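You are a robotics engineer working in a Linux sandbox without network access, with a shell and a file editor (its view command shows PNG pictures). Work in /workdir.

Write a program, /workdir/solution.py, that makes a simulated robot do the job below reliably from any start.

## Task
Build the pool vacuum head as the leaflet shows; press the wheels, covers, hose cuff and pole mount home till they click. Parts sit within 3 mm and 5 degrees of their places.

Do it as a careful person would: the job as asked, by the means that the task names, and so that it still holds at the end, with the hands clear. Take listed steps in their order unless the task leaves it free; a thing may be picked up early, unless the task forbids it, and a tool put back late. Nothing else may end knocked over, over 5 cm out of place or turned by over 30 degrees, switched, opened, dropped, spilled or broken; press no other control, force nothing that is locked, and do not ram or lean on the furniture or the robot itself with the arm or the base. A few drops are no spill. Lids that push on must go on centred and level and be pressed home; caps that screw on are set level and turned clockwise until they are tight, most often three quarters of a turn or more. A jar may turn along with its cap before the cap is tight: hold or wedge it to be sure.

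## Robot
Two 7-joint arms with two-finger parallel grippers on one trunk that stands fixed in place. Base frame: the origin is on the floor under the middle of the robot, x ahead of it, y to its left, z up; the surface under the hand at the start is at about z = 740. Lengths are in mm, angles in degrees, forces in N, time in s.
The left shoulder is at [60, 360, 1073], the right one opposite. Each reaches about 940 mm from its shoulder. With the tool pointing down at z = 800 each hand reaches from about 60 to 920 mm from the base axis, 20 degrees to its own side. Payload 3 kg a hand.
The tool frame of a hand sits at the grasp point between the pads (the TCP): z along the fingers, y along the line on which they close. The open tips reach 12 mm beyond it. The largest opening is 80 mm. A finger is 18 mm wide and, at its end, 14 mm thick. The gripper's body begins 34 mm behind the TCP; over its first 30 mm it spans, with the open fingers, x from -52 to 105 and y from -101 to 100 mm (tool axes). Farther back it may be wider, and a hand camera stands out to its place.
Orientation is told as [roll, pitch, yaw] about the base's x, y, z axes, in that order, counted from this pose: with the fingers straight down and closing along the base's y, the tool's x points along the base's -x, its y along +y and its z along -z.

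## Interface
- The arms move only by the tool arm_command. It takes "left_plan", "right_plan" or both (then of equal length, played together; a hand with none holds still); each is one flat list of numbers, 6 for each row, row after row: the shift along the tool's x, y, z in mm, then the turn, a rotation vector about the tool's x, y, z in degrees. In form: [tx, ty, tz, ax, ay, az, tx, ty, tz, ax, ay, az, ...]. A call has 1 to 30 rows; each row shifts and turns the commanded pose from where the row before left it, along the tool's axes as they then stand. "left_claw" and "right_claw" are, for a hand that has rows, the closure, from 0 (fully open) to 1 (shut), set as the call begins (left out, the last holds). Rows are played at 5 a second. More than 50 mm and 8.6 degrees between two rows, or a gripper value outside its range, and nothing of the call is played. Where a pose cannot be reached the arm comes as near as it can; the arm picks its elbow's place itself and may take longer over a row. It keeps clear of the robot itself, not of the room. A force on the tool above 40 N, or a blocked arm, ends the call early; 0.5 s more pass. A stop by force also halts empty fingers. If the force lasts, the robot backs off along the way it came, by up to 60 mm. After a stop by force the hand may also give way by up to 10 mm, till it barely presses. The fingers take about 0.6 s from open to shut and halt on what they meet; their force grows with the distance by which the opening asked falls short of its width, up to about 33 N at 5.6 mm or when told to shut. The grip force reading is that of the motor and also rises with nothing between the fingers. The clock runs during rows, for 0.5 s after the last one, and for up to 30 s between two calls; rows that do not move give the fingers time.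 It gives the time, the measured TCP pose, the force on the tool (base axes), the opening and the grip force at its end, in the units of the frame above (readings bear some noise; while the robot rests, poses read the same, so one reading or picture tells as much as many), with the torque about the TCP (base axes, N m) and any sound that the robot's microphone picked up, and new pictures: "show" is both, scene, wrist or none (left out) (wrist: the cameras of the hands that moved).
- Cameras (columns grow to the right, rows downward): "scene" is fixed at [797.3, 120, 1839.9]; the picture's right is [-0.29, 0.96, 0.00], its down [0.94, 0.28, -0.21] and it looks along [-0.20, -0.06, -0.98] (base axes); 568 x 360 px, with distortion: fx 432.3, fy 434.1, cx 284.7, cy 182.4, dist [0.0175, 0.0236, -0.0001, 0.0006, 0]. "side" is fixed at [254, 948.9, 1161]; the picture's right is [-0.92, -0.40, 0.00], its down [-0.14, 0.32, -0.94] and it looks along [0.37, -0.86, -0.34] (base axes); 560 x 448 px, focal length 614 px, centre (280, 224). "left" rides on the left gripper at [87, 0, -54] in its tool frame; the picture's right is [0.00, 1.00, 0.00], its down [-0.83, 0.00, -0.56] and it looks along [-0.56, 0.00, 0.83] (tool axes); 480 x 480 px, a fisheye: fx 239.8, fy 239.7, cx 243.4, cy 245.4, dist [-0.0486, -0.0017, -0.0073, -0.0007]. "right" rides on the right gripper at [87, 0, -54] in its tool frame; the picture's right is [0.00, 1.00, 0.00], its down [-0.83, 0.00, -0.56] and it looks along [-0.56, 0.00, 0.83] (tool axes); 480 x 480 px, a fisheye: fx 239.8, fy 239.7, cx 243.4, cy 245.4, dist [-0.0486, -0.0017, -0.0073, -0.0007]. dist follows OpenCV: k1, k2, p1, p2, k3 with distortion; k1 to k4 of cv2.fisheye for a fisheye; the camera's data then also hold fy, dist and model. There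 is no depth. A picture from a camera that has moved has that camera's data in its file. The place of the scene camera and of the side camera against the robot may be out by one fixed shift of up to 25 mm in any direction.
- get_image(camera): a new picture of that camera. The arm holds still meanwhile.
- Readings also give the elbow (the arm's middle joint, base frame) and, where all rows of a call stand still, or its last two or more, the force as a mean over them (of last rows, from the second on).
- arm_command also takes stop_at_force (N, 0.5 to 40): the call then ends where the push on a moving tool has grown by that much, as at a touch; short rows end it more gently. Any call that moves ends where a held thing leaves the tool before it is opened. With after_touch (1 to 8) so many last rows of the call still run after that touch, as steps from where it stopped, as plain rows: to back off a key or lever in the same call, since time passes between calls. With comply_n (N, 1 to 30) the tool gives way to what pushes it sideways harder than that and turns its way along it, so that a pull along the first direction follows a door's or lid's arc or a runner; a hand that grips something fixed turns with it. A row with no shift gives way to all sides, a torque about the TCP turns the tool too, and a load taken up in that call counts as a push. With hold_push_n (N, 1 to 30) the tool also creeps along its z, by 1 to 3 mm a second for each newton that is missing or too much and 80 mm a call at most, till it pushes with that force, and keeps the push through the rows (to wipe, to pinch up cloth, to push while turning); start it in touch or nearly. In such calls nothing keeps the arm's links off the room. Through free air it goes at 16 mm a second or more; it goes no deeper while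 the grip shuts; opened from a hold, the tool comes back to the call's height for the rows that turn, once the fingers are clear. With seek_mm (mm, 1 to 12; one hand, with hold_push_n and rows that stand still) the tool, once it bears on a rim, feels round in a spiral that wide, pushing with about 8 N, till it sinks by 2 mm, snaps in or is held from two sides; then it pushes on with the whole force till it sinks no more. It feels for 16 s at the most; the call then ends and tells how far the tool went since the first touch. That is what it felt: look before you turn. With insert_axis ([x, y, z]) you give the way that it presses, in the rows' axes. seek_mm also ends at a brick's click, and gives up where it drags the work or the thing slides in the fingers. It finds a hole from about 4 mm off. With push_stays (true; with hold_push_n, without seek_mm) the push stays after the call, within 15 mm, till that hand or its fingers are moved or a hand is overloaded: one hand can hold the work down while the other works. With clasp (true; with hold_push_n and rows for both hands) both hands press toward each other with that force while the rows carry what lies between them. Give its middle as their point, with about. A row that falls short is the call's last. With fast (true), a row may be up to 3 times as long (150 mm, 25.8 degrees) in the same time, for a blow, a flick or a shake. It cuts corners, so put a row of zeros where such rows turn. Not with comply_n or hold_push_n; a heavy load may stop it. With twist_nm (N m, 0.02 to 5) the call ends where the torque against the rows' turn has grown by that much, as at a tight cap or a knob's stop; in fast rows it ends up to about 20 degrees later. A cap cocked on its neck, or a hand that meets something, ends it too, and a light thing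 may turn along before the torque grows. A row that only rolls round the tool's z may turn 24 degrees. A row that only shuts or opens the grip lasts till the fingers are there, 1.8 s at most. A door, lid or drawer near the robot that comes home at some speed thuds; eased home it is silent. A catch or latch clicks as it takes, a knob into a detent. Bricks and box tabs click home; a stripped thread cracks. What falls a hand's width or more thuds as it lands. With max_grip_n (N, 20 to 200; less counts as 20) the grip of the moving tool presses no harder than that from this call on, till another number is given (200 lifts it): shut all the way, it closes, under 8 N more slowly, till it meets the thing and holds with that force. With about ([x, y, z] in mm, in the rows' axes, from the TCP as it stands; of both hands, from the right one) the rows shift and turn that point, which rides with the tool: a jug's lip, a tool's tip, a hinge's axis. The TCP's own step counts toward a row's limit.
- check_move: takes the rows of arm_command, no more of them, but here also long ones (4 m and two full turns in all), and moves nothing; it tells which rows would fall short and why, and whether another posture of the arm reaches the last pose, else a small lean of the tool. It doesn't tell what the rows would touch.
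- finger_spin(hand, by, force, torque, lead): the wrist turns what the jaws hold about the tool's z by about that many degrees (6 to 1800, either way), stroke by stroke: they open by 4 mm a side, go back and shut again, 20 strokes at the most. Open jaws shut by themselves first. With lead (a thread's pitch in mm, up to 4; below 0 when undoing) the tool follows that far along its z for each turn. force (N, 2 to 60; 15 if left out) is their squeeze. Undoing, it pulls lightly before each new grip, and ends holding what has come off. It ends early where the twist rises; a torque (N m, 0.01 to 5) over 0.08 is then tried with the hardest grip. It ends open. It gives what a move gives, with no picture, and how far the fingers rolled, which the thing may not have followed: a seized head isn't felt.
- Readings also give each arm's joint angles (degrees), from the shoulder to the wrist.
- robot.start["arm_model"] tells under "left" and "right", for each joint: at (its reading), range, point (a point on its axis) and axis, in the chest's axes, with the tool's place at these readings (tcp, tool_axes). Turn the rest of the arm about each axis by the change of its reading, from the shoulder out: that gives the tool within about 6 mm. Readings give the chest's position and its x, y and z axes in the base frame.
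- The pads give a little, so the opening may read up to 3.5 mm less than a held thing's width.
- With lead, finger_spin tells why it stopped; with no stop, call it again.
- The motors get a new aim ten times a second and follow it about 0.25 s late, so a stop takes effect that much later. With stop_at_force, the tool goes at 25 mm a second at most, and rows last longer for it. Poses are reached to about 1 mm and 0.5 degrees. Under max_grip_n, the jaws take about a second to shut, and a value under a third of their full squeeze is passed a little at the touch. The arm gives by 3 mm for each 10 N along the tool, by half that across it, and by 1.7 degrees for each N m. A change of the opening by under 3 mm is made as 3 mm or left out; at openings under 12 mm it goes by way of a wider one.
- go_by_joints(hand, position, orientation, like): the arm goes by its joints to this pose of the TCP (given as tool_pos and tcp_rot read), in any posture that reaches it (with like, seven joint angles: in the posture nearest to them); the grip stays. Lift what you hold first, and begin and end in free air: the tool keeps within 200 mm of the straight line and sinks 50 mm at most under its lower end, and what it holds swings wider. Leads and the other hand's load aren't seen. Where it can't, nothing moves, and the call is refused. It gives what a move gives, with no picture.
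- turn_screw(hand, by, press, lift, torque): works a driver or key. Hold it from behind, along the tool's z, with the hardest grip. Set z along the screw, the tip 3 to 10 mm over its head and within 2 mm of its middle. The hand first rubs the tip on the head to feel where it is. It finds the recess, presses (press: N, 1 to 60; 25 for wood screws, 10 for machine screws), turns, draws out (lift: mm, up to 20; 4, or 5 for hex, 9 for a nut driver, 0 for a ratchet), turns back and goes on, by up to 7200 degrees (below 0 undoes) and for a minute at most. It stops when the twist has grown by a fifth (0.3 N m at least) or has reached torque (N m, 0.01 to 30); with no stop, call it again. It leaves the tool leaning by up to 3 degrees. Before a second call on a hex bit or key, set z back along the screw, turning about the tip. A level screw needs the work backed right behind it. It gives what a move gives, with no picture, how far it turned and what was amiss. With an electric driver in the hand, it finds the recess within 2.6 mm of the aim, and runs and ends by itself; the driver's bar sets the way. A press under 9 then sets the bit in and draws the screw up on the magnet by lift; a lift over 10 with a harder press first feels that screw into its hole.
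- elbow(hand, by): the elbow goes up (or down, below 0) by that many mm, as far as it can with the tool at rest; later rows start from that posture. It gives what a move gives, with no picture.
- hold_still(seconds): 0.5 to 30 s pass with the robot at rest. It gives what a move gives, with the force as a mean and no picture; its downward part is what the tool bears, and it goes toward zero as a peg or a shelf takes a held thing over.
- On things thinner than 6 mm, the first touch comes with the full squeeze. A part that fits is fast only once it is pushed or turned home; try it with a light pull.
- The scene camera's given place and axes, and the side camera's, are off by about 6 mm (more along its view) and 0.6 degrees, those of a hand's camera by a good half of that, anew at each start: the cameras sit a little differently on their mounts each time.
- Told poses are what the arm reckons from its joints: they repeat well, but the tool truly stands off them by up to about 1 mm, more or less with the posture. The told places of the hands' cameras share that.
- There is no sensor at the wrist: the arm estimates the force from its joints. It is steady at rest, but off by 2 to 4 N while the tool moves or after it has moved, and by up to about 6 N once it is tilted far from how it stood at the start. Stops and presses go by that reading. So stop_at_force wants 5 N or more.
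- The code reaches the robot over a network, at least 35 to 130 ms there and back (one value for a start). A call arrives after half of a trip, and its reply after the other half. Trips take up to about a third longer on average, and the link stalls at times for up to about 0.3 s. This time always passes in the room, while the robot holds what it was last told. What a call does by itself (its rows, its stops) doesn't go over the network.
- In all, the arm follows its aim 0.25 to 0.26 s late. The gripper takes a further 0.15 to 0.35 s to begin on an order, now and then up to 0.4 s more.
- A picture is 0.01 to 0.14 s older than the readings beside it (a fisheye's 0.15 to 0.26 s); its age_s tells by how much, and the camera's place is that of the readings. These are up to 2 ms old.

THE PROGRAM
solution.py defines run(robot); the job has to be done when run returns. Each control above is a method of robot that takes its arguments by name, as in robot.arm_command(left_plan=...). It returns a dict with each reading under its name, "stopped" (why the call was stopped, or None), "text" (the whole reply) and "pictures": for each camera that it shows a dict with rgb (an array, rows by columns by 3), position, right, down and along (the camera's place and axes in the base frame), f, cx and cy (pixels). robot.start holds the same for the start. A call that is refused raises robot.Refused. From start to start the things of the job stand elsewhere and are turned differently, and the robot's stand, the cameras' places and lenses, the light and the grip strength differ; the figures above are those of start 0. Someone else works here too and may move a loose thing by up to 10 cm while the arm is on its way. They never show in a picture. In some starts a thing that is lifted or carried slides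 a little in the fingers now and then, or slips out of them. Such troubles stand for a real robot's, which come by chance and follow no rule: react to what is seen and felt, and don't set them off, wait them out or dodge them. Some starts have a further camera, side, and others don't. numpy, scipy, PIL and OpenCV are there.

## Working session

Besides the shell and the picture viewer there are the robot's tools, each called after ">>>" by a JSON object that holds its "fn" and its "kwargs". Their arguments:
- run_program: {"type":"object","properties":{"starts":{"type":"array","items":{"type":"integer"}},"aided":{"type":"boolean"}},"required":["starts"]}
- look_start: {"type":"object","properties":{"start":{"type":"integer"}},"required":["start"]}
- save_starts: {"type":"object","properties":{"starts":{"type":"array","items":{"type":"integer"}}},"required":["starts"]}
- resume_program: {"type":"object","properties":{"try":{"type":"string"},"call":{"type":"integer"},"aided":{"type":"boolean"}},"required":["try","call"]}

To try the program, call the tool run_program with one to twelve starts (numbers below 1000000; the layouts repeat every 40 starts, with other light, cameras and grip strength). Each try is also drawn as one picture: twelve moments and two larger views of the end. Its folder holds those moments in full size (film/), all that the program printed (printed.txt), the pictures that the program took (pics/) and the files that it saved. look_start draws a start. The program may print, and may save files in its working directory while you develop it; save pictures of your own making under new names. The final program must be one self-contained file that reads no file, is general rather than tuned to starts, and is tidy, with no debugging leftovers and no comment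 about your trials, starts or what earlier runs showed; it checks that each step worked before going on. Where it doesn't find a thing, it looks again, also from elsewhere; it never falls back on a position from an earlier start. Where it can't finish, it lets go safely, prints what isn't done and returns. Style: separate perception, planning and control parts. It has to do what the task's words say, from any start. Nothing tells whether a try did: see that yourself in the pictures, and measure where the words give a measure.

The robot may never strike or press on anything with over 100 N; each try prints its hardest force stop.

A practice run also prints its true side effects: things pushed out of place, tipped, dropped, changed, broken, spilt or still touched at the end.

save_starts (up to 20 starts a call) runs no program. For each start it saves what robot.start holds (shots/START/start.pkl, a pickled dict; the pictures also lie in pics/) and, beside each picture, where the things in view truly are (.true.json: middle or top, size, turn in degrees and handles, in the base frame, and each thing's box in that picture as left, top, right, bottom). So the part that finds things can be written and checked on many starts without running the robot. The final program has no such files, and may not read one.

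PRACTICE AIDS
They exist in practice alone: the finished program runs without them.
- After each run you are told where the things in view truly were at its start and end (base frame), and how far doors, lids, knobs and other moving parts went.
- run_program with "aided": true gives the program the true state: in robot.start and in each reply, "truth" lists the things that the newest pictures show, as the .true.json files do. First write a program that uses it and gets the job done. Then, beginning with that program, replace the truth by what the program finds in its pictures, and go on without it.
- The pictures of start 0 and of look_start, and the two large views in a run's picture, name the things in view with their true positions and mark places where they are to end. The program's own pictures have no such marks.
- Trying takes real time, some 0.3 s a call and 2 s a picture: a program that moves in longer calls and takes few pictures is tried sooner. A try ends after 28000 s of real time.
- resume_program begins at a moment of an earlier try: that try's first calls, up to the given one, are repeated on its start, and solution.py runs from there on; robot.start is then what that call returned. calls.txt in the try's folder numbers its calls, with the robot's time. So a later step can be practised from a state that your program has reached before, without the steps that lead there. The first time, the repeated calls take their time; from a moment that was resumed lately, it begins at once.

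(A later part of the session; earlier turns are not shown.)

```bash
cd /workdir/dev; cat src/40_planning.py
```

```text
# ======================================================================================
# Planning
# ======================================================================================

PLAY = 12.0        # the jaws open this much wider than what they take
GATE = 75.0        # straight approaches begin this far out
BERTH = 14.0       # free moves keep this far from everything
CRUISE = 800.0     # and stay this high, since loose things may have been moved
MOST_LEAN = 42.0   # of the tool from the vertical, near the table


def about(axis, angles):
    return Rotation.from_rotvec(np.multiply.outer(np.nan_to_num(angles), axis)).as_matrix()


class Arm:
    """Kinematics of one arm. A posture is its seven joint angles."""

    UPPER, FORE, HAND = np.array([[82.5, 0, 316], [-82.5, 0, 384], [-88, 0, 207]])
    RADII = np.array([85, 80, 80, 80, 75, 75, 80, 85, 62.0])

    def __init__(self, model, chest):
        self.shoulder = np.add(chest, model["point"][0])
        self.limits = np.array(model["range"], float)
        self.signs = np.where(np.arange(7) % 2, 1.0, np.sign(model["axis"][0][2]))
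        side = np.sign(self.shoulder[1])
        self.parked = self.posture(shift(330, 520 * side, TABLE + 290) @ turn(Z, 30 * side) @ TOOL_DOWN)[0]

    def forward(self, postures):
        """The tool's poses, and the middles of balls (RADII) that fill the links."""
        q = np.radians(np.atleast_2d(postures) * self.signs).T
        upper = about(Z, q[0]) @ about(Y, q[1]) @ about(Z, q[2])
        fore = upper @ about(Y, q[3])
        hand = fore @ about(Z, q[4]) @ about(Y, q[5])
        elbow = self.shoulder + upper @ self.UPPER
        wrist = elbow + fore @ self.FORE
        tools = np.tile(np.eye(4), (len(wrist), 1, 1))
        tools[:, :3, :3], tools[:, :3, 3] = hand @ about(Z, q[6]), wrist + hand @ self.HAND
        balls = [self.shoulder + share * (elbow - self.shoulder) for share in (0, 0.35, 0.7, 1)]
        balls += [wrist - share * fore[..., 2] for share in (290, 190, 95, 0)]
        return tools, np.stack(balls + [wrist + hand @ (self.HAND * X)], 1)

    def postures(self, tool):
        """All postures with the tool at this pose, in closed form for each angle of the last joint."""
        q7 = np.radians(np.arange(*self.limits[6], 1.5)) * self.signs[6]
        hand = tool[:3, :3] @ about(Z, -q7)
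        back = np.einsum("nji,nj->ni", hand, self.shoulder - tool[:3, 3] + hand @ self.HAND)
        upper, fore = np.linalg.norm(self.UPPER), np.linalg.norm(self.FORE)
        bend = ((back ** 2).sum(1) - upper ** 2 - fore ** 2) / (2 * upper * fore)
        q4 = (np.arccos(np.clip(bend, -1, 1)) + np.arctan2(*self.UPPER[::2]) - np.arctan2(*self.FORE[::2]))
        seen = -self.FORE - about(Y, -q4) @ self.UPPER
        slant = seen[:, 2] / np.hypot(back[:, 0], back[:, 2])
        real = (np.abs(bend) < 1) & (np.abs(slant) < 1)
        if not real.any():
            return np.zeros((0, 7))
        q4, q7, hand, back, seen, slant = (v[real] for v in (q4, q7, hand, back, seen, slant))
        found = []
        for wrist in (1, -1):
            q6 = wrist * np.arccos(slant) - np.arctan2(back[:, 0], back[:, 2])
            bent = np.einsum("nij,nj->ni", about(Y, q6), back)
            q5 = np.arctan2(0, seen[:, 0]) - np.arctan2(bent[:, 1], bent[:, 0])
            m = hand @ about(Y, -q6) @ about(Z, -q5) @ about(Y, -q4)
            found += [np.column_stack([np.arctan2(s * m[:, 1, 2], s * m[:, 0, 2]),
                                       s * np.arccos(np.clip(m[:, 2, 2], -1, 1)),
                                       np.arctan2(s * m[:, 2, 1], -s * m[:, 2, 0]), q4, q5, q6, q7])
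                      for s in (1, -1)]
        low, high = self.limits.T
        found = (np.degrees(np.vstack(found)) * self.signs - low) % 360 + low
        return found[((found > low + 4) & (found < high - 4)).all(1)]

    def strain(self, postures):
        """Grows near the joints' limits, near full stretch and away from elbow up."""
        room = np.minimum(postures - self.limits[:, 0], self.limits[:, 1] - postures)
        return ((np.maximum(0, 28 - room) ** 2).sum(-1) / 120
                + (np.maximum(0, 62 - postures[..., 3]) / 14) ** 2
                + ((postures[..., [0, 2, 4]] / [70, 55, 90]) ** 2).sum(-1))

    def posture(self, tool, like=None):
        """The easiest posture for a tool pose and its strain; (None, inf) if out of reach."""
        found = self.postures(tool)
        if not len(found):
            return None, np.inf
        strain = self.strain(found)
        best = (strain if like is None else strain + (((found - like) / 12) ** 2).sum(1)).argmin()
        return found[best], strain[best]


def box_distance(boxes, points):
    """The least distance from any of the points to any of the boxes; below zero inside."""
    if not len(points):
        return np.inf
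    out = [np.maximum(boxes[:, 0, i, None] - points[:, i], points[:, i] - boxes[:, 1, i, None]) for i in range(3)]
    deepest = np.maximum(np.maximum(out[0], out[1]), out[2]).min()
    return deepest if deepest < 0 else np.sqrt(sum(np.maximum(one, 0) ** 2 for one in out).min())


def lowest(tool, boxes):
    return (apply(tool, boxes.mean(1))[:, 2] - (boxes[:, 1] - boxes[:, 0]) / 2 @ np.abs(tool[2, :3])).min()


class Obstacles:
    """The table and the surfaces of some things, to measure a hand's distance from."""

    def __init__(self, things):
        self.floor = TABLE
        self.points = np.concatenate([np.zeros((0, 3))] + [
            apply(thing.pose, thing.kind.mesh.surface[0]) for thing in things])
        self.tree = cKDTree(self.points)

    def distance(self, tool, boxes, limit):
        """From boxes that ride with the tool to the nearest thing or the table, up to the limit."""
        least = min(limit, lowest(tool, boxes) - self.floor)
        low, high = boxes.min((0, 1)) - limit, boxes.max((0, 1)) + limit
        local = tool[:3, :3].T @ (self.points[self.points[:, 2] > lowest(tool, boxes) - limit] - tool[:3, 3]).T
        near = ((local > low[:, None]) & (local < high[:, None])).all(0)
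        return min(least, box_distance(boxes, local[:, near].T))

    def ball_distance(self, balls):
        """From the balls of an arm's links to the nearest thing or the table."""
        nearest = self.tree.query(balls, distance_upper_bound=150)[0]
        return (np.minimum(nearest, balls[..., 2] - TABLE) - Arm.RADII).min()


def load_boxes(kind, grip, gap):
    """The boxes of a hand, with one more round the part that it holds."""
    corners = apply(inv(grip), kind.mesh.corners)
    return np.concatenate([hand_boxes(gap), [[corners.min(0), corners.max(0)]]])


def jaw_gap(grasp):
    return min(80.0, grasp.width + PLAY)


def lean_of(tool):
    return math.degrees(math.acos(max(-1.0, min(1.0, -tool[2, 2]))))


def gate_of(tool):
    """Where the straight way along the fingers to a pick begins."""
    return backed(tool, GATE / np.cos(np.radians(lean_of(tool))))


@dataclass
class Choice:
    """One way to do a step: the hand, the tool's pose, the grasp, and what all the rest costs."""
    cost: float = np.inf
    hand: str = None
    tool: np.ndarray = None
    grasp: Grasp = None
    seat: int = None


def cheapest(choices):
    return min(choices, key=lambda choice: choice.cost, default=Choice())


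def room_between(given, taken):
    """How far apart two hands with these grasps stay as they come and go, up to 7 mm."""
    room, boxes = 7.0, hand_boxes(jaw_gap(given))
    low, high = boxes.min((0, 1)) - room, boxes.max((0, 1)) + room
    for giver, taker in ((0, 0), (0, 15), (15, 0), (0, 35), (35, 0)):
        if room > 0:
            points = apply(inv(backed(given.pose, giver)) @ backed(taken.pose, taker), hand_outline(jaw_gap(taken)))
            room = min(room, box_distance(boxes, points[((points > low) & (points < high)).all(1)]))
    return room


@lru_cache(maxsize=None)
def exchange(kind, given, taken):
    """The best pose, in a part's frame, for a second hand to take it in this grasp."""
    choices = []
    for twin in kind.turns:
        tool = twin @ taken.pose
        between = angle_between(given.pose[:3, 2], tool[:3, 2])
        room = room_between(given, Grasp(tool, taken.width)) if between > 75 else 0
        if room > 2:
            choices.append(Choice(8 / room + ((between - 100) / 60) ** 2, tool=tool))
    return cheapest(choices)


class PartPlanner:
    """Finds the way of one part to a free seat: pick, hand over or set down, and insert."""

    HANDOVER, DETOUR = 6.0, 25.0

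    def __init__(self, arms, scene, thing):
        self.arms, self.scene, self.thing, self.kind = arms, scene, thing, thing.kind
        self.obstacles = Obstacles(scene.besides(thing))
        self.insertion = lru_cache(maxsize=None)(self.insertion)
        self.handover = lru_cache(maxsize=None)(self.handover)

    def reach_cost(self, hand, tool, gate, gap, least):
        """The cost of coming straight from the gate to a tool pose; inf if it is blocked."""
        if lean_of(tool) > MOST_LEAN:
            return np.inf
        arm, boxes = self.arms[hand], hand_boxes(gap)
        posture, strain = arm.posture(tool)
        if posture is None:
            return np.inf
        room = 6.0
        for share in (0, 0.2, 0.45, 0.7, 1):
            room = min(room, self.obstacles.distance(shift(*share * (gate - tool)[:3, 3]) @ tool, boxes, 6))
            if room < least:
                return np.inf
        outer = arm.posture(gate, posture)[0]
        if outer is None or np.abs(outer - posture).max() > 45:
            return np.inf
        if self.obstacles.ball_distance(arm.forward([posture, outer])[1]) < BERTH:
            return np.inf
        return strain + (lean_of(tool) / 20) ** 2 + 2 / max(room, 0.5)

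    def seat_cost(self, hand, tool, grasp, least):
        if lean_of(tool) > 22 - 4 * least or grasp.width > 40:
            return np.inf
        return self.reach_cost(hand, tool, raised(tool, GATE), grasp.width + 8, least)

    def insertion(self, hand, grasp):
        """The best free seat for the part as this hand holds it."""
        choices = []
        for seat in self.scene.free_seats(self.kind):
            for twin in self.kind.turns:
                tool = self.scene.body.pose @ self.kind.seats[seat] @ twin @ grasp.pose
                choices.append(Choice(self.seat_cost(hand, tool, grasp, 0.3), hand, tool, grasp, seat))
        return cheapest(choices)

    def handover(self, hand, grasp, depth=2):
        """The best grasp for the other hand to take the part in, on its way to a seat."""
        best, taker = Choice(), OTHER[hand]
        for taken in sorted(self.kind.grasps, key=lambda one: one.cost):
            rest = self.HANDOVER + taken.cost
            if rest >= best.cost:
                break
            onward = self.insertion(taker, taken).cost
            if depth > 1 and onward > self.HANDOVER and taken.cost < 1.6:
                onward = min(onward, self.handover(taker, taken, depth - 1).cost)
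            if rest + onward < best.cost:
                meeting = exchange(self.kind, grasp, taken)
                best = cheapest([best, Choice(rest + onward + meeting.cost, taker, meeting.tool, taken)])
        return best

    def onward_cost(self, hand, grasp):
        direct = self.insertion(hand, grasp).cost
        return direct if direct < self.HANDOVER else min(direct, self.handover(hand, grasp).cost)

    def pick(self, pose, detour=DETOUR, banned=()):
        """The best pick of the part at this pose; detour is the cost of setting it down elsewhere."""
        best = Choice()
        for grasp, hand in itertools.product(sorted(self.kind.grasps, key=lambda one: one.cost), self.arms):
            tools = sorted((pose @ twin @ grasp.pose for twin in self.kind.turns), key=lean_of)
            if grasp.cost >= best.cost or lean_of(tools[0]) > MOST_LEAN:
                continue
            reach = cheapest(
                Choice(self.reach_cost(hand, tool, gate_of(tool), jaw_gap(grasp), 1.2)
                       + sum(5 for h, t in banned if h == hand and max(gap_between(t, tool)) < 12), tool=tool)
                for tool in tools if grasp.cost + (lean_of(tool) / 20) ** 2 < best.cost)
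            if grasp.cost + reach.cost < best.cost:
                cost = grasp.cost + reach.cost + min(self.onward_cost(hand, grasp), detour)
                best = cheapest([best, Choice(cost, hand, reach.tool, grasp)])
        return best

    def set_down(self, hand, grasp):
        """Where to lay the held part on the table so that it can be taken well from there."""
        rests = [self.kind.resting(up) @ twin for up in self.kind.ups for twin in self.kind.turns]
        rest = min(rests, key=lambda pose: lean_of(pose @ grasp.pose))
        spots = np.array([(x, y, TABLE + 12) for x in range(380, 761, 20) for y in range(-300, 361, 20)], float)
        room = np.minimum(self.obstacles.tree.query(spots)[0] - self.kind.mesh.radius, 60)
        order = np.argsort(np.linalg.norm(spots[:, :2] - (480, 0), axis=1) / 8 - room)
        fallback, tried = Choice(), []
        for spot in spots[order][room[order] > 15]:
            if len(tried) == 8 or any(np.linalg.norm(spot - other) < 70 for other in tried):
                continue
            tried.append(spot)
            tools = [shift(*spot[:2], TABLE) @ turn(Z, yaw) @ rest @ grasp.pose for yaw in range(0, 360, 30)]
            choices = [Choice(self.reach_cost(hand, tool, raised(tool, GATE), jaw_gap(grasp), 0.5),
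                              hand, tool, grasp) for tool in tools]
            for choice in sorted(choices, key=lambda one: one.cost)[:2]:
                if choice.cost < np.inf and self.pick(choice.tool @ inv(grasp.pose), np.inf).cost < self.DETOUR:
                    return choice
            fallback = cheapest([fallback] + choices)
        return fallback

    def crowding(self, pose):
        """Whether the part at this pose would come close to another thing."""
        return self.obstacles.tree.query(apply(pose, self.kind.mesh.surface[0]))[0].min() < 8

    def meeting_place(self, hand, given, taken):
        """The best pose of the part for a handover: low, easy for both arms, over bare table."""
        grasps = {hand: given, OTHER[hand]: taken}
        left, right = (grasps[side].pose[:3, 2] for side in ("left", "right"))
        middle = (given.pose[:3, 3] + taken.pose[:3, 3]) / 2
        down = left + right if np.linalg.norm(left + right) > 0.3 else -given.pose[:3, 0]
        pair, found = frame(middle, right - left, down), []
        for x, y, forward in itertools.product((380, 460, 540, 620), (-120, 0, 120), (0, 25)):
            below = self.obstacles.tree.query([x, y, TABLE + 15])[0]
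            for height in (110, 140, 180, 240):
                pose = shift(x, y, TABLE + height) @ turn(Y, -forward) @ frame((0, 0, 0), Y, -Z) @ inv(pair)
                cost = height / 40 + 3 * (below < 45)
                for side, grasp in grasps.items():
                    cost += self.meeting_cost(side, pose @ grasp.pose, grasp) if cost < np.inf else 0
                if cost < np.inf:
                    found.append(Choice(cost, tool=pose))
                    break
        return cheapest(found).tool

    def meeting_cost(self, hand, tool, grasp):
        arm = self.arms[hand]
        if self.obstacles.distance(tool, load_boxes(self.kind, grasp.pose, 80), 30) < BERTH + 8:
            return np.inf
        posture, strain = arm.posture(tool)
        if posture is None:
            return np.inf
        outer = arm.posture(backed(tool, GATE), posture)[0]
        if outer is None or np.abs(outer - posture).max() > 45:
            return np.inf
        clear = self.obstacles.ball_distance(arm.forward([posture, outer])[1]) > BERTH + 8
        return strain if clear else np.inf


class PathPlanner:
    """Finds moves by the joints that keep one arm and its load off the things and the other arm."""

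    def __init__(self, arm, boxes, obstacles, other_arm, other_posture, other_boxes):
        self.arm, self.boxes, self.obstacles = arm, boxes, obstacles
        tools, balls = other_arm.forward(other_posture)
        self.other_tool, self.other_balls, self.other_boxes = tools[0], balls[0], other_boxes
        self.outline = boxes_mesh(boxes).surface[0][::6]

    def room(self, posture):
        """The least distance from the arm in this posture to anything, up to twice the berth."""
        (tool,), (balls,) = self.arm.forward(posture)
        apart = np.linalg.norm(balls[:, None] - self.other_balls, axis=2) - Arm.RADII[:, None] - Arm.RADII
        outline = apply(tool, self.outline)
        to_links = np.linalg.norm(outline[:, None] - self.other_balls, axis=2) - Arm.RADII
        back = inv(self.other_tool)
        to_hand = [box_distance(self.other_boxes, apply(back, balls[i:i + 1])) - Arm.RADII[i] for i in (-3, -2, -1)]
        return min(self.obstacles.distance(tool, self.boxes, 2 * BERTH), self.obstacles.ball_distance(balls),
                   apart.min(), to_links.min(), *to_hand, box_distance(self.other_boxes, apply(back, outline)))

    def is_clear(self, start, goal, least):
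        steps = np.linspace(start, goal, int(np.abs((goal - start) * [1, 1, 1, 1, 0.5, 0.5, 0.25]).max() / 1.5) + 3)
        places = self.arm.forward(steps)[0][:, :3, 3]
        if places[:, 2].min() < min(places[0, 2], places[-1, 2]) - 35:
            return False
        order = np.argsort(np.random.default_rng(0).random(len(steps)))
        return all(self.room(steps[i]) >= least for i in order)

    def paths(self, start, goal):
        """Yields clear lists of postures that end at the goal, the shortest first."""
        ends = [lowest(tool, self.boxes) for tool in self.arm.forward([start, goal])[0]]
        self.obstacles.floor = min(CRUISE, *ends) - BERTH
        least = min(BERTH, self.room(start) - 1, self.room(goal) - 1)
        if self.room(goal) < 4:
            return
        lift, random = -np.eye(7)[1], np.random.default_rng(0)
        routes = [[]] + [[start + share * (goal - start) + angle * lift for share in shares]
                         for angle in (5, 10, 18, 30) for shares in ((0.5,), (0.2, 0.8), (0, 0.5, 1))]
        routes += [[start + 12 * lift, self.arm.parked, goal + 12 * lift]]
        routes += [[start + 8 * lift, (start + goal) / 2 + 15 * lift + random.normal(0, 22, 7), goal + 8 * lift]
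                   for _ in range(40)]
        for route in routes:
            stops = [start] + [np.clip(via, self.arm.limits[:, 0] + 6, self.arm.limits[:, 1] - 6)
                               for via in route] + [goal]
            if all(self.is_clear(a, b, least) for a, b in zip(stops, stops[1:])):
                yield stops[1:]


def viewpoints(arm, boxes, obstacles, target, height, heading):
    """Tool poses that put the camera over a target, best first; heading counts from the arm's reach."""
    outward = np.degrees(np.arctan2(*(target - arm.shoulder)[1::-1]))
    found = []
    for yaw, lean, ahead in itertools.product(range(-180, 180, 30), (0, 18, 35), (50, 0)):
        tool = (shift(*target) @ turn(Z, outward) @ turn(Y, -lean) @ turn(Z, yaw) @ TOOL_DOWN
                @ shift(-ahead, 0, -height))
        posture, strain = arm.posture(tool)
        cost = strain + (lean / 18) ** 2 + (ahead == 0) + (((yaw - heading + 180) % 360 - 180) / 25) ** 2
        found.append((cost, tool, posture))
    for cost, tool, posture in sorted(found, key=lambda one: one[0]):
        if (cost < np.inf and obstacles.distance(tool, boxes, 30) > BERTH + 10
                and obstacles.ball_distance(arm.forward(posture)[1]) > BERTH + 10):
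            yield tool
```

```bash
cd /workdir/dev; cat src/50_control.py src/60_job.py
```

```text
# ======================================================================================
# Control
# ======================================================================================

class Setback(Exception):
    """A step did not go as planned. The job goes on from how things stand."""


class Rig:
    """The robot's readings and moves, and what its hands hold."""

    STILL = [0.0] * 6

    def __init__(self, robot, scene):
        self.robot, self.scene, self.readings = robot, scene, robot.start
        self.arms = {hand: Arm(robot.start["arm_model"][hand], robot.start["chest position"]) for hand in OTHER}
        self.mounts = {hand: np.eye(4) for hand in OTHER}
        self.holds = {}
        self.clicks = 0

    def tool(self, hand):
        pose = shift(*self.readings[f"{hand}_tool_pos"])
        pose[:3, :3] = Rotation.from_euler("xyz", self.readings[f"{hand}_tcp_rot"], degrees=True).as_matrix()
        return pose @ TOOL_DOWN

    def posture(self, hand):
        return np.array(self.readings[f"{hand}_joint angles"], float)

    def gap(self, hand):
        return self.readings[f"{hand}_finger_gap"]

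    def boxes(self, hand):
        hold = self.holds.get(hand)
        return load_boxes(hold.thing.kind, hold.grasp.pose, self.gap(hand)) if hold else hand_boxes(self.gap(hand))

    def call(self, control, **arguments):
        """Runs a control, keeps track of the held parts and returns whether it ran to its end."""
        self.readings = control(**arguments)
        self.clicks += sum(line.startswith("heard") and ("snap" in line or "click" in line)
                           for line in self.readings["text"].splitlines())
        for hand, hold in list(self.holds.items()):
            hold.thing.pose = self.tool(hand) @ inv(hold.grasp.pose)
            if self.gap(hand) < 0.7 * hold.grasp.width:
                del self.holds[hand]
                hold.thing.state, hold.thing.pose[2, 3] = "lost", TABLE + 10
                raise Setback(f"the {hold.thing.kind.name} slipped out of the fingers")
        return not self.readings["stopped"]

    def glide(self, hand, *goals, pace=25.0, touch=12.0):
        """Moves in straight lines, pace mm a row, and returns False if it meets something."""
        rows, here = [], self.tool(hand)
        for goal in goals:
            whole = pose_step(inv(here) @ goal)
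            count = int(max(np.linalg.norm(whole[:3]) / pace, np.linalg.norm(whole[3:]) / 4)) + 1
            rows += [np.r_[apply(turn(whole[3:], -i / count), whole[:3]), whole[3:]] / count for i in range(count)]
            here = goal
        return all(self.call(self.robot.arm_command, stop_at_force=touch,
                             **{f"{hand}_plan": np.concatenate(rows[i:i + 30]).tolist()})
                   for i in range(0, len(rows), 30))

    def reach(self, hand, goal, **options):
        """A glide that has to arrive."""
        for _ in range(2):
            self.glide(hand, goal, **options)
            if max(gap_between(self.tool(hand), goal)) < 2.5:
                return
        raise Setback(f"the {hand} hand was held up on its way")

    def set_jaws(self, hand, gap):
        """Opens or shuts the fingers and waits till they stand still."""
        for _ in range(3):
            before = self.gap(hand)
            self.call(self.robot.arm_command, **{f"{hand}_plan": self.STILL * 3, f"{hand}_claw": 1 - gap / 80})
            gripping = gap == 0 and self.readings[f"{hand}_grasp_force"] > 15 and abs(self.gap(hand) - before) < 0.5
            if abs(self.gap(hand) - gap) < 3 or gripping:
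                return

    def release(self, hand, play):
        hold = self.holds.pop(hand)
        self.set_jaws(hand, min(80.0, hold.grasp.width + play))

    def look(self, *hands):
        """Views of these hands' cameras."""
        self.call(self.robot.arm_command, show="wrist", **{f"{hand}_plan": self.STILL for hand in hands})
        return [View(self.readings["pictures"][hand], self.mounts[hand],
                     [(own_hand_mesh(self.gap(hand)), self.tool(hand)),
                      (boxes_mesh(hand_boxes(self.gap(OTHER[hand]))), self.tool(OTHER[hand]))])
                for hand in hands]

    def travel(self, hand, goal, toward=None):
        """Takes a hand through free air to a pose, in a posture from which it can go on toward another."""
        arm = self.arms[hand]
        like = None if toward is None else arm.posture(toward)[0]
        posture = arm.posture(goal, like)[0]
        if posture is None:
            raise Setback(f"the {hand} hand can't reach there")
        if OTHER[hand] not in self.holds:
            self.park(OTHER[hand])
        self.travel_to_posture(hand, posture)

    def park(self, hand):
        if np.abs(self.posture(hand) - self.arms[hand].parked).max() > 8:
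            self.travel_to_posture(hand, self.arms[hand].parked)

    def travel_to_posture(self, hand, goal):
        arm, other = self.arms[hand], OTHER[hand]
        obstacles = Obstacles(self.scene.besides())
        for _ in range(3):
            if obstacles.distance(self.tool(hand), self.boxes(hand), BERTH) < 0.7 * BERTH:
                self.glide(hand, raised(self.tool(hand), 35))
        for _ in range(3):
            planner = PathPlanner(arm, self.boxes(hand), obstacles,
                                  self.arms[other], self.posture(other), self.boxes(other))
            start = self.posture(hand)
            for path in itertools.islice(planner.paths(start, goal), 6):
                if all(self.go_by_joints(hand, posture) for posture in path):
                    return
                if np.abs(self.posture(hand) - start).max() > 1:
                    break
            else:
                break
        raise Setback(f"the {hand} arm found no free way")

    def go_by_joints(self, hand, posture):
        tool = self.arms[hand].forward(posture)[0][0]
        with warnings.catch_warnings(action="ignore"):
            angles = Rotation.from_matrix((tool @ TOOL_DOWN)[:3, :3]).as_euler("xyz", degrees=True)
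        try:
            self.call(self.robot.go_by_joints, hand=hand, position=tool[:3, 3].tolist(),
                      orientation=angles.tolist(), like=posture.tolist())
        except self.robot.Refused:
            return False
        return max(gap_between(self.tool(hand), tool)) < 5


# ======================================================================================
# The job
# ======================================================================================

class Job:
    """Builds the vacuum head part by part, planning each step from how things stand."""

    SURVEY = [(480, 120), (730, 120), (730, 420), (480, 420)]
    SEARCH = [(0, 0), (0, 0), (1.2, 0), (-1.2, 0), (0, 1.2), (0, -1.2), (2.4, 0), (-2.4, 0),
              (1.2, 1.2), (-1.2, -1.2), (1.2, -1.2), (-1.2, 1.2), (0, 2.4), (0, -2.4)]
    MOST_STEPS = 24   # for one part

    def __init__(self, robot):
        self.scene = Scene()
        self.rig = Rig(robot, self.scene)
        self.failed_picks = []

    def build(self):
        if not self.persist(self.take_stock, lambda: self.scene.among("loose")[2:], 3):
            return
        for kind in LEAFLET_ORDER:
            for left in range(len(kind.seats), 0, -1):
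                if not self.persist(lambda: self.advance(kind),
                                    lambda: len(self.scene.free_seats(kind)) < left, self.MOST_STEPS):
                    return

    def persist(self, step, done, most):
        for _ in range(most):
            try:
                step()
            except Setback as setback:
                print(f"Setback: {setback}.")
            if done():
                return True
        return False

    def advance(self, kind):
        """Does the next step that brings a part of this kind nearer to its seat."""
        if self.scene.body.state == "lost":
            return self.look_for(self.scene.body)
        if not self.rig.holds:
            return self.pick(kind)
        (hand, hold), = self.rig.holds.items()
        planner = PartPlanner(self.rig.arms, self.scene, hold.thing)
        if not hold.failed:
            direct = planner.insertion(hand, hold.grasp)
            handover = planner.handover(hand, hold.grasp) if direct.cost > planner.HANDOVER else Choice()
            if direct.cost <= min(handover.cost, planner.DETOUR + 10):
                return self.insert(hand, direct)
            if handover.cost <= planner.DETOUR + 10:
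                return self.hand_over(hand, handover, planner)
        return self.set_down(hand, planner.set_down(hand, hold.grasp))

    def finish(self):
        """Lays down what is still held, clears the hands and says what is not done."""
        for hand, hold in list(self.rig.holds.items()):
            planner = PartPlanner(self.rig.arms, self.scene, hold.thing)
            self.persist(lambda: self.set_down(hand, planner.set_down(hand, hold.grasp)),
                         lambda: hand not in self.rig.holds, 2)
        for hand in OTHER:
            self.persist(lambda: self.rig.park(hand), lambda: True, 1)
        missing = [f"{len(self.scene.free_seats(kind))} x {kind.name}"
                   for kind in LEAFLET_ORDER if self.scene.free_seats(kind)]
        print("Not fitted: " + ", ".join(missing) + "." if missing else "The vacuum head is built.")

    # Looking

    def survey(self):
        """Views of the whole bench from above, for each hand."""
        views = {hand: [] for hand in OTHER}
        for hand in list(self.rig.holds) or OTHER:
            for x, y in self.SURVEY:
                self.rig.travel(hand, shift(x, y if hand == "left" else -y, TABLE + 310) @ TOOL_DOWN)
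                views[hand] += self.rig.look(hand)
        return views

    def view_of(self, hand, target, height, heading):
        obstacles = Obstacles(self.scene.besides())
        tool = next(viewpoints(self.rig.arms[hand], self.rig.boxes(hand), obstacles, target, height, heading), None)
        if tool is None:
            raise Setback(f"the {hand} hand can't look there")
        self.rig.travel(hand, tool)
        return self.rig.look(hand)[0]

    def take_stock(self):
        """Finds the body and the leaflet, calibrates both cameras on the body, then finds the rest."""
        scene, views = self.scene, self.survey()
        scene.search(views["left"] + views["right"], [scene.body, scene.leaflet])
        if scene.body.state == "lost":
            raise Setback("the body is not in sight")
        for hand in ("right", "left"):
            views[hand] += self.calibrate(hand, views[hand])
            for view in views[hand]:
                view.pose = view.told @ self.rig.mounts[hand]
        views = views["left"] + views["right"]
        scene.follow(scene.body, views[-3:])
        scene.search(views)
        scene.search(views, thorough=True)

    def calibrate(self, hand, far_views):
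        """Finds a camera's mount from close views of the body, in which the body has to lie still."""
        body = self.scene.body
        for _ in range(3):
            views = [self.view_of(hand, body.pose[:3, 3], 150, heading) for heading in (-95, 0, 95)]
            for used in (views + best_views(far_views, body.pose, 2), views):
                mount, misfit = camera_mount(used, body.pose)
                if misfit < 3:
                    self.rig.mounts[hand] = mount
                    return views
            body.state = "lost"
            self.look_for(body)
        raise Setback(f"the {hand} camera's views don't agree")

    def look_for(self, thing):
        """Searches round a lost thing's last place from several sides, then the whole bench."""
        views = []
        if thing.pose is not None:
            place = np.r_[thing.pose[:2, 3], TABLE]
            hand = next(iter(self.rig.holds), "left" if place[1] > 0 else "right")
            for height, heading in ((240, 0), (170, 100), (170, -100)):
                views.append(self.view_of(hand, place, height, heading))
                self.scene.review(views[-1])
                if len(views) > 1:
                    self.scene.search(views, [thing], np.repeat(place[:2], 2) + [-170, 170, -170, 170], True)
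                if thing.state != "lost":
                    return
        views += sum(self.survey().values(), [])
        self.scene.search(views)
        self.scene.search(views, [thing], thorough=True)
        if thing.state == "lost":
            raise Setback(f"a {thing.kind.name} is nowhere to be seen")

    def see_hold(self, hand, views, height=None):
        """Measures how the part sits in the hand; a grasp that can't be made out is given up."""
        hold = self.rig.holds[hand]
        if not hold.see(self.rig.tool(hand), views, height):
            hold.failed = True
            raise Setback(f"the {hold.thing.kind.name} can't be made out in the fingers")

    # Steps

    def pick(self, kind):
        rig, scene = self.rig, self.scene
        loose, lost = ([thing for thing in scene.among(state) if thing.kind is kind] for state in ("loose", "lost"))
        if lost:
            self.persist(lambda: self.look_for(lost[0]), lambda: True, 1)
            loose = [thing for thing in scene.among("loose") if thing.kind is kind]
        plans = {thing: PartPlanner(rig.arms, scene, thing).pick(thing.pose, banned=self.failed_picks)
                 for thing in loose}
        thing = min(plans, key=lambda one: plans[one].cost, default=None)
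        if thing is None or plans[thing].cost == np.inf:
            raise Setback(f"no {kind.name} can be taken")
        choice, planned = plans[thing], thing.pose
        hand, grasp, tool, views = choice.hand, choice.grasp, choice.tool, []
        rig.travel(hand, gate_of(tool), tool)
        rig.set_jaws(hand, jaw_gap(grasp))
        for distance in (30, 0):
            views += rig.look(hand)
            if not scene.follow(thing, views) or not scene.follow(thing, views[-1:], 1.0):
                scene.review(views[-1])
                raise Setback(f"the {kind.name} is no longer where it was")
            scene.follow(thing, views, 1.0)
            scene.review(views[-1], but=[thing])
            tool = kind.nearest_twin(thing.pose, planned) @ inv(planned) @ choice.tool
            planner = PartPlanner(rig.arms, scene, thing)
            if planner.reach_cost(hand, tool, gate_of(tool), jaw_gap(grasp), 0.3) == np.inf:
                raise Setback(f"the way to the {kind.name} is not free")
            self.failed_picks.append((hand, tool))
            rig.reach(hand, backed(tool, distance), pace=15 if distance else 3, touch=7)
            self.failed_picks.pop()
        self.close_on(hand, thing, grasp)
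        rig.reach(hand, raised(rig.tool(hand), GATE), touch=20)

    def close_on(self, hand, thing, grasp):
        """Shuts the fingers on a part; if they don't find its width, they open and draw back."""
        rig = self.rig
        rig.set_jaws(hand, 0)
        if abs(rig.gap(hand) + 0.7 - grasp.width) > 3.5:
            self.failed_picks.append((hand, rig.tool(hand)))
            rig.set_jaws(hand, jaw_gap(grasp))
            rig.glide(hand, backed(rig.tool(hand), GATE))
            raise Setback(f"the fingers missed the {thing.kind.name}")
        rig.holds[hand] = Hold.taken(thing, rig.tool(hand), grasp, rig.gap(hand))
        thing.state = "held"

    def hand_over(self, giver, choice, planner):
        """Passes the part to the other hand in the air, which takes it by other faces."""
        rig, taker = self.rig, choice.hand
        hold, grasp = rig.holds[giver], Grasp(choice.tool, choice.grasp.width)
        place = planner.meeting_place(giver, hold.grasp, grasp)
        if place is None:
            hold.failed = True
            raise Setback("there is no room for a handover")
        rig.travel(giver, place @ hold.grasp.pose)
        rig.travel(taker, backed(place @ grasp.pose, GATE), place @ grasp.pose)
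        rig.set_jaws(taker, jaw_gap(grasp))
        own, facing = rig.look(giver, taker)
        self.see_hold(giver, [own])
        if room_between(hold.grasp, grasp) < 1:
            raise Setback(f"the {hold.thing.kind.name} has slid in the fingers")
        rig.reach(taker, backed(hold.thing.pose @ grasp.pose, 28), touch=7)
        seen = fit_edges(hold.thing.kind.mesh, hold.thing.pose, [own, *rig.look(taker)], [1.5] * 6, 8)
        pose = hold.thing.kind.nearest_twin(seen.pose, hold.thing.pose)
        try:
            rig.reach(taker, pose @ grasp.pose, pace=4, touch=7)
        except Setback:
            rig.glide(taker, backed(rig.tool(taker), GATE))
            raise
        hold.thing.pose = pose
        self.close_on(taker, hold.thing, grasp)
        rig.release(giver, PLAY)
        rig.reach(giver, backed(rig.tool(giver), GATE))

    def set_down(self, hand, choice):
        rig, thing = self.rig, self.rig.holds[hand].thing
        if choice.cost == np.inf:
            raise Setback(f"there is no room to lay the {thing.kind.name} down")
        rig.travel(hand, raised(choice.tool, GATE), choice.tool)
        self.scene.review(rig.look(hand)[0])
        if PartPlanner(rig.arms, self.scene, thing).crowding(choice.tool @ inv(choice.grasp.pose)):
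            raise Setback("something lies in the way")
        rig.glide(hand, raised(choice.tool, 12), touch=7)
        rig.glide(hand, raised(choice.tool, -12), pace=1.5, touch=6)
        rig.release(hand, PLAY)
        self.scene.place(thing, thing.pose)
        rig.reach(hand, gate_of(rig.tool(hand)))

    def insert(self, hand, choice):
        """Lines the part up over its seat, feels it in, presses it home, lets go and checks it."""
        rig, scene, hold = self.rig, self.scene, self.rig.holds[hand]
        kind, clicks = hold.thing.kind, rig.clicks

        def seat():
            return scene.body.pose @ kind.seats[choice.seat]

        def home():
            return kind.nearest_twin(seat(), hold.thing.pose) @ hold.grasp.pose

        def height():
            return hold.thing.pose[2, 3] - seat()[2, 3]

        rig.travel(hand, raised(choice.tool, GATE), choice.tool)
        for above in (kind.rims[0] + 7, kind.rims[0] + 2.5):
            self.see_over_body(hand)
            planner = PartPlanner(rig.arms, scene, hold.thing)
            if planner.seat_cost(hand, home(), hold.grasp, -0.5) == np.inf:
                raise Setback(f"the {kind.name} can't be brought to its seat as it is")
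            rig.reach(hand, raised(home(), above), pace=12, touch=7)
        for attempt, aside in enumerate(self.SEARCH):
            goal = shift(*rig.tool(hand)[:2, :2] @ aside) @ home()
            rig.glide(hand, raised(goal, height()), raised(goal, -3), pace=1.0, touch=6)
            if kind.clicks and height() < 0.6 * kind.rims[-1]:
                self.press(hand, raised(rig.tool(hand), -height()), clicks)
            if rig.clicks > clicks or height() < (1.0 if kind.clicks else 0.55 * kind.rims[-1]):
                break
            rim = min(kind.rims, key=lambda rim: abs(rim - height()))
            error = height() - rim
            rig.glide(hand, raised(rig.tool(hand), max(rim - height(), 0) + 3.5), pace=3)
            if attempt % 5 == 0:
                self.see_over_body(hand, hold.thing.pose[2, 3] - error if abs(error) < 3.5 else None)
        else:
            hold.failed = True
            raise Setback(f"the {kind.name} would not go in")
        rig.release(hand, 8)
        hold.thing.state, hold.thing.seat = "seated", choice.seat
        rig.reach(hand, raised(rig.tool(hand), GATE))
        self.check_seated(hand, hold.thing, rig.clicks > clicks)

    def see_over_body(self, hand, height=None):
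        """Measures the part in the hand and the body under it in one picture."""
        view, = self.rig.look(hand)
        self.see_hold(hand, [view], height)
        self.scene.follow(self.scene.body, [view], 4.0)
        self.scene.review(view, but=[self.scene.body])
        if self.scene.body.state == "lost":
            raise Setback("the body is no longer where it was")

    def press(self, hand, home, clicks):
        """Presses down, harder the second time, till there are more clicks than these."""
        for force in (22, 33):
            if self.rig.clicks == clicks:
                self.rig.glide(hand, raised(home, -14), pace=1.0, touch=force)

    def check_seated(self, hand, thing, clicked):
        """A part is home if it clicked; a weight, or a part that didn't click, has to be seen in its seat."""
        view, = self.rig.look(hand)
        self.scene.follow(self.scene.body, [view], 4.0)
        if not self.scene.sits(thing, view) and not clicked:
            thing.state = "lost"
            self.scene.search([view], [thing], np.repeat(thing.pose[:2, 3], 2) + [-40, 40, -40, 40], True)
            raise Setback(f"the {thing.kind.name} is not in its seat")


def run(robot):
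    job = Job(robot)
    job.build()
    job.finish()
```

```bash
cd /workdir/dev; cat tail.py lib.py mock.py; ps aux | grep -c mock; ls /workdir/runs/009_start3 | head -20
```

```text
# ---- development trace (not part of the final program) ----
import pickle, time, traceback
_run = run
_T = {'f': None, 'clock': 0, 'n': 0}
def _p(*a):
    print(f"{_T['clock']:6.1f} #{_T['n']:<3}", *a, file=_T['f'], flush=True)
def _r(v, n=1): return ' '.join(f'{x:.{n}f}' for x in np.ravel(v))
class _Tap:
    def __init__(s, robot):
        s._r = robot; s.start = robot.start; s.Refused = robot.Refused; s.log = open('log.pkl', 'wb')
        pickle.dump(('start', {}, {k: v for k, v in robot.start.items() if k != 'pictures'}), s.log)
    def __getattr__(s, name):
        def f(**k):
            try: r = getattr(s._r, name)(**k)
            except s.Refused as e:
                _p('REFUSED', name, str(e)[:200]); pickle.dump((name, k, str(e)), s.log); raise
            _T['n'] += 1; _T['clock'] = r['clock']
            c = dict(r); c['pictures'] = {h: dict(p, rgb=cv2.imencode('.png', p['rgb'])[1]) for h, p in r['pictures'].items()}
            pickle.dump((name, k, c), s.log); s.log.flush()
            extra = [l for l in r['text'].split('\n') if not l.startswith(('left', 'right', 'chest', 'clock', 'stopped', 'picture'))]
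            if r['stopped'] and 'as was asked' not in r['stopped']: extra.append(r['stopped'])
            if extra: _p('   text', name, extra)
            return r
        return f
def _wrap(cls, name, before=None, after=None):
    old = getattr(cls, name) if cls else globals()[name]
    def f(*a, **k):
        b = before(*a, **k) if before else None
        r = old(*a, **k)
        if after: after(r, b, *a, **k)
        return r
    setattr(cls, name, f) if cls else globals().__setitem__(name, f)
def _trace():
    _wrap(Job, 'pick', lambda s, k: _p('PICK', k.name))
    _wrap(Job, 'insert', lambda s, h, c: _p('INSERT', h, 'seat', c.seat, f'cost {c.cost:.1f} lean {lean_of(c.tool):.0f}'))
    _wrap(Job, 'hand_over', lambda s, h, c, p: _p('HANDOVER', h, f'cost {c.cost:.1f}'))
    _wrap(Job, 'set_down', lambda s, h, c: _p('SETDOWN', h))
    _wrap(Job, 'look_for', lambda s, t: _p('LOOKFOR', t.kind.name))
    _wrap(Job, 'close_on', None, lambda r, b, s, h, t, g: _p('   closed', h, _r(s.rig.tool(h)[:3, 3]), f'lean {lean_of(s.rig.tool(h)):.0f} gap', s.rig.gap(h), 'off', _r(pose_step(inv(g.pose) @ s.rig.holds[h].anchor))))
    _wrap(Setback, '__init__', lambda s, m: _p('SETBACK', m))
    _wrap(None, 'camera_mount', None, lambda r, b, v, p: _p('   mount', len(v), _r(pose_step(r[0]), 2), f'misfit {r[1]:.1f}'))
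    _wrap(None, 'find', None, lambda r, b, k, v, kn, a, t: _p('   find', k[0].name, len(k), 'thorough' * t, [f'{o.kind.name} {_r(o.pose[:3, 3], 0)} up {_r(o.pose[2, :3])} q{o.quality:.2f}' for o in r]))
    _wrap(None, 'sight_lying', None, lambda r, *a: _T.__setitem__('q', r.quality))
    _wrap(Scene, 'follow', lambda s, t, *a: t.pose, lambda r, b, s, t, v, *a: _p('   follow', t.kind.name, len(v), r, f"q{_T['q']:.2f}", _r(t.pose[:3, 3]), 'd', _r((t.pose - b)[:3, 3]), f'{gap_between(b, t.pose)[1]:.1f}deg'))
    _wrap(None, 'fit_edges', None, lambda r, *a: _T.setdefault('s', []).append(r.support))
    _wrap(Hold, 'see', lambda s, *a: (_T.__setitem__('s', []), s.anchor)[1], lambda r, b, s, *a: _p('   hold', r, _r(pose_step(inv(b) @ s.grasp.pose)), 'SLID' * (b is not s.anchor), 'sup', _r(_T['s'], 2)))
    _wrap(Scene, 'sits', lambda s, *a: _T.__setitem__('s', []), lambda r, b, s, t, v: _p('   sits', r, 'sup', _r(_T['s'], 2)))
    def glided(r, b, s, h, *g, **k):
        if not r or k.get('pace', 25) < 2:
            hold = s.holds.get(h); hs = ''
            if hold: hs = 'part in body ' + _r((inv(s.scene.body.pose) @ hold.thing.pose)[:3, 3])
            _p('   glide', h, 'ran' if r else 'STOP', k, 'to goal', _r((g[-1] - s.tool(h))[:3, 3]), hs)
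    _wrap(Rig, 'glide', None, glided)
def run(robot):
    _T['f'] = open('trace.txt', 'w'); _trace(); t = time.process_time()
    try: _run(_Tap(robot))
    except Exception: _p(traceback.format_exc()); raise
    finally: _p('END cpu', round(time.process_time() - t))
import glob,pickle,json,time,sys,os
src=''.join(open(f).read() for f in sorted(glob.glob('/workdir/dev/src/*.py')))
open('/tmp/_sol.py','w').write(src)
exec(compile(src,'/tmp/_sol.py','exec'))
from PIL import Image
def survey_of(n): return pickle.load(open(f'/workdir/runs/008_start{n}/survey.pkl','rb'))
def truth_of(n):
    out={}
    for f in glob.glob(f'/workdir/shots/{n%40}/pics/*.true.json'):
        d=json.load(open(f)); d=d['things'] if isinstance(d,dict) and 'things' in d else d
        for t in d: out[(t['name'],tuple(t['centre']))]=t
    return list(out.values())
def sheet(ims,cols,path='/workdir/out/m.png'):
    h=max(i.shape[0] for i in ims); w=max(i.shape[1] for i in ims)
    rows=(len(ims)+cols-1)//cols; S=np.zeros((rows*h,cols*w,3),np.uint8)
    for k,i in enumerate(ims):
        if i.ndim==2: i=np.dstack([i]*3)
        S[k//cols*h:k//cols*h+i.shape[0],k%cols*w:k%cols*w+i.shape[1]]=i
    Image.fromarray(S).save(path)
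def draw(im,view,mesh,pose,col=(255,0,0),k=1):
    s=EdgeScan(view,mesh,pose,1)
    for p in s.pixels:
        cv2.circle(im,(int(round(((p[0]+.5)*k-.5)*8)),int(round(((p[1]+.5)*k-.5)*8))),2,col,-1,cv2.LINE_AA,3)
MT={'left':step_pose(np.array([-0.91,-3.57,-7.94,-0.27,0.34,0.21])),'right':step_pose(np.array([1.6,1.68,2.8,-0.03,-0.19,0.1]))}
def tool_of(r,h): 
    T=shift(*r[h+'_tool_pos']); T[:3,:3]=Rotation.from_euler('xyz',r[h+'_tcp_rot'],degrees=True).as_matrix()@TOOL_DOWN[:3,:3]; return T
def view_of(h,r,mount=np.eye(4)): return View(r['pictures'][h],mount,[(own_hand_mesh(r[h+'_finger_gap']),tool_of(r,h))])
def paint(v):
    cols={'blue':(0,0,255),'yellow':(255,255,0),'brown':(160,80,0),'white':(255,255,255),'grey':(0,200,0),'black':(255,0,0)}
    return np.clip(sum(v.colours[c][...,None]*np.array(cols[c]) for c in cols),0,255).astype(np.uint8)
STARTS=[4, 6, 20, 22, 29, 36, 37, 39, 0, 17, 11,3]
NAMES={'vacuum head body':BODY,'ballast weight':WEIGHT,'wheel':WHEEL,'weight cover':COVER,'hose cuff':CUFF,'pole mount':POLE_MOUNT,'wheel holder':HOLDER,'leaflet':LEAFLET}
def true_pose(t):
    k=NAMES[t['name']]; c=t['centre']; R=turn(Z,t['yaw'])
    if k in (BODY,HOLDER,LEAFLET): return shift(c[0],c[1],740)@R
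    if k is CUFF: return shift(*c)@R@turn(Y,94)
    if k is POLE_MOUNT: return shift(*c)@R@turn(X,89)
    return shift(*c)@R
def err_of(thing,truth):
    c=[t for t in truth if NAMES[t['name']] is thing.kind]
    if not c: return None
    t=min(c,key=lambda t:np.linalg.norm(true_pose(t)[:3,3]-thing.pose[:3,3])); P=true_pose(t)
    Q=thing.kind.nearest_twin(thing.pose,P)
    return np.round(Q[:3,3]-P[:3,3],1), round(gap_between(P,Q)[1],1), t.get('tilt')
from lib import *
import lib
class Mock:
    class Refused(Exception): pass
    def __init__(s,n):
        s.start=pickle.load(open(f'/workdir/shots/{n}/start.pkl','rb')); s.r=dict(s.start); s.job=None; s.calls=0; s.gj=0; s.worst=0
        s.arms={h:Arm(s.start['arm_model'][h],s.start['chest position']) for h in OTHER}
    def set(s,h,T,like):
        q=s.arms[h].posture(T,np.array(like))[0]
        if q is None: print('    MOCK unreachable',h,T[:3,3].round()); return
        s.r[h+'_tool_pos']=T[:3,3].tolist(); s.r[h+'_joint angles']=q.tolist()
        with warnings.catch_warnings(action='ignore'): s.r[h+'_tcp_rot']=Rotation.from_matrix((T@TOOL_DOWN)[:3,:3]).as_euler('xyz',degrees=True).tolist()
    def rep(s): s.calls+=1; s.r['stopped']=None; s.r['text']=''; return dict(s.r)
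    def go_by_joints(s,hand,position,orientation,like):
        s.r[hand+'_tool_pos']=position; s.r[hand+'_tcp_rot']=orientation; s.r[hand+'_joint angles']=like; s.gj+=1; return s.rep()
    def arm_command(s,**k):
        for h in OTHER:
            if h+'_plan' in k:
                T=tool_of(s.r,h); rows=np.reshape(k[h+'_plan'],(-1,6))
                for row in rows: T=T@step_pose(row)
                if rows.any(): s.set(h,T,s.r[h+'_joint angles'])
                if h+'_claw' in k:
                    s.r[h+'_finger_gap']=80*(1-k[h+'_claw']) if k[h+'_claw']<1 else s.width-0.5; s.r[h+'_grasp_force']=30
        return s.rep()
Rig.look=lambda s,*h:[None]*len(h)
Scene.follow=lambda s,*a,**k:True
Scene.review=lambda s,*a,**k:None
Scene.sits=lambda s,*a:True
Hold.see=lambda s,*a:True
lib.fit_edges=lambda m,p,*a:Fit(p)
class J(Job):
    def take_stock(s):
        tr=truth_of(s.n)
        if not any(t['name']=='leaflet' for t in tr): tr.append(dict(name='leaflet',centre=[1000,40,873],yaw=-90))
        for t in tr:
            th=next(x for x in s.scene.things if x.kind is NAMES[t['name']] and x.state=='lost'); P=true_pose(t)
            if th.kind is WHEEL and t['centre'][2]>760: P=P@turn(X,75)
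            s.scene.place(th,P)
        s.survey()
        for h in OTHER:
            for hd in (-95,0,95): s.view_of(h,s.scene.body.pose[:3,3],150,hd)
    def close_on(s,h,t,g): s.rig.robot.width=g.width; s.out.append(f' {t.kind.name[:3]}' *(not s.rig.holds)+h[0].upper()+str(round(lean_of(s.rig.tool(h)))if not s.rig.holds else '')); super().close_on(h,t,g)
    def set_down(s,*a): s.out.append('_'); super().set_down(*a)
    def look_for(s,t): raise Setback('look_for '+t.kind.name)
    def insert(s,h,c): s.out.append(f'>{c.cost:.0f}'); super().insert(h,c)
if __name__=='__main__':
  for n in map(int,sys.argv[1:]):
    t0=time.time(); m=Mock(n); j=J(m); j.n=n; j.out=[]; j.MOST_STEPS=6
    j.build(); print(n,f'{time.time()-t0:.0f}s',m.calls,m.gj,''.join(j.out)); j.finish(); sys.stdout.flush()
2
calls.txt
film
film.png
log.pkl
pics
printed.txt
solution.py
trace.txt
```

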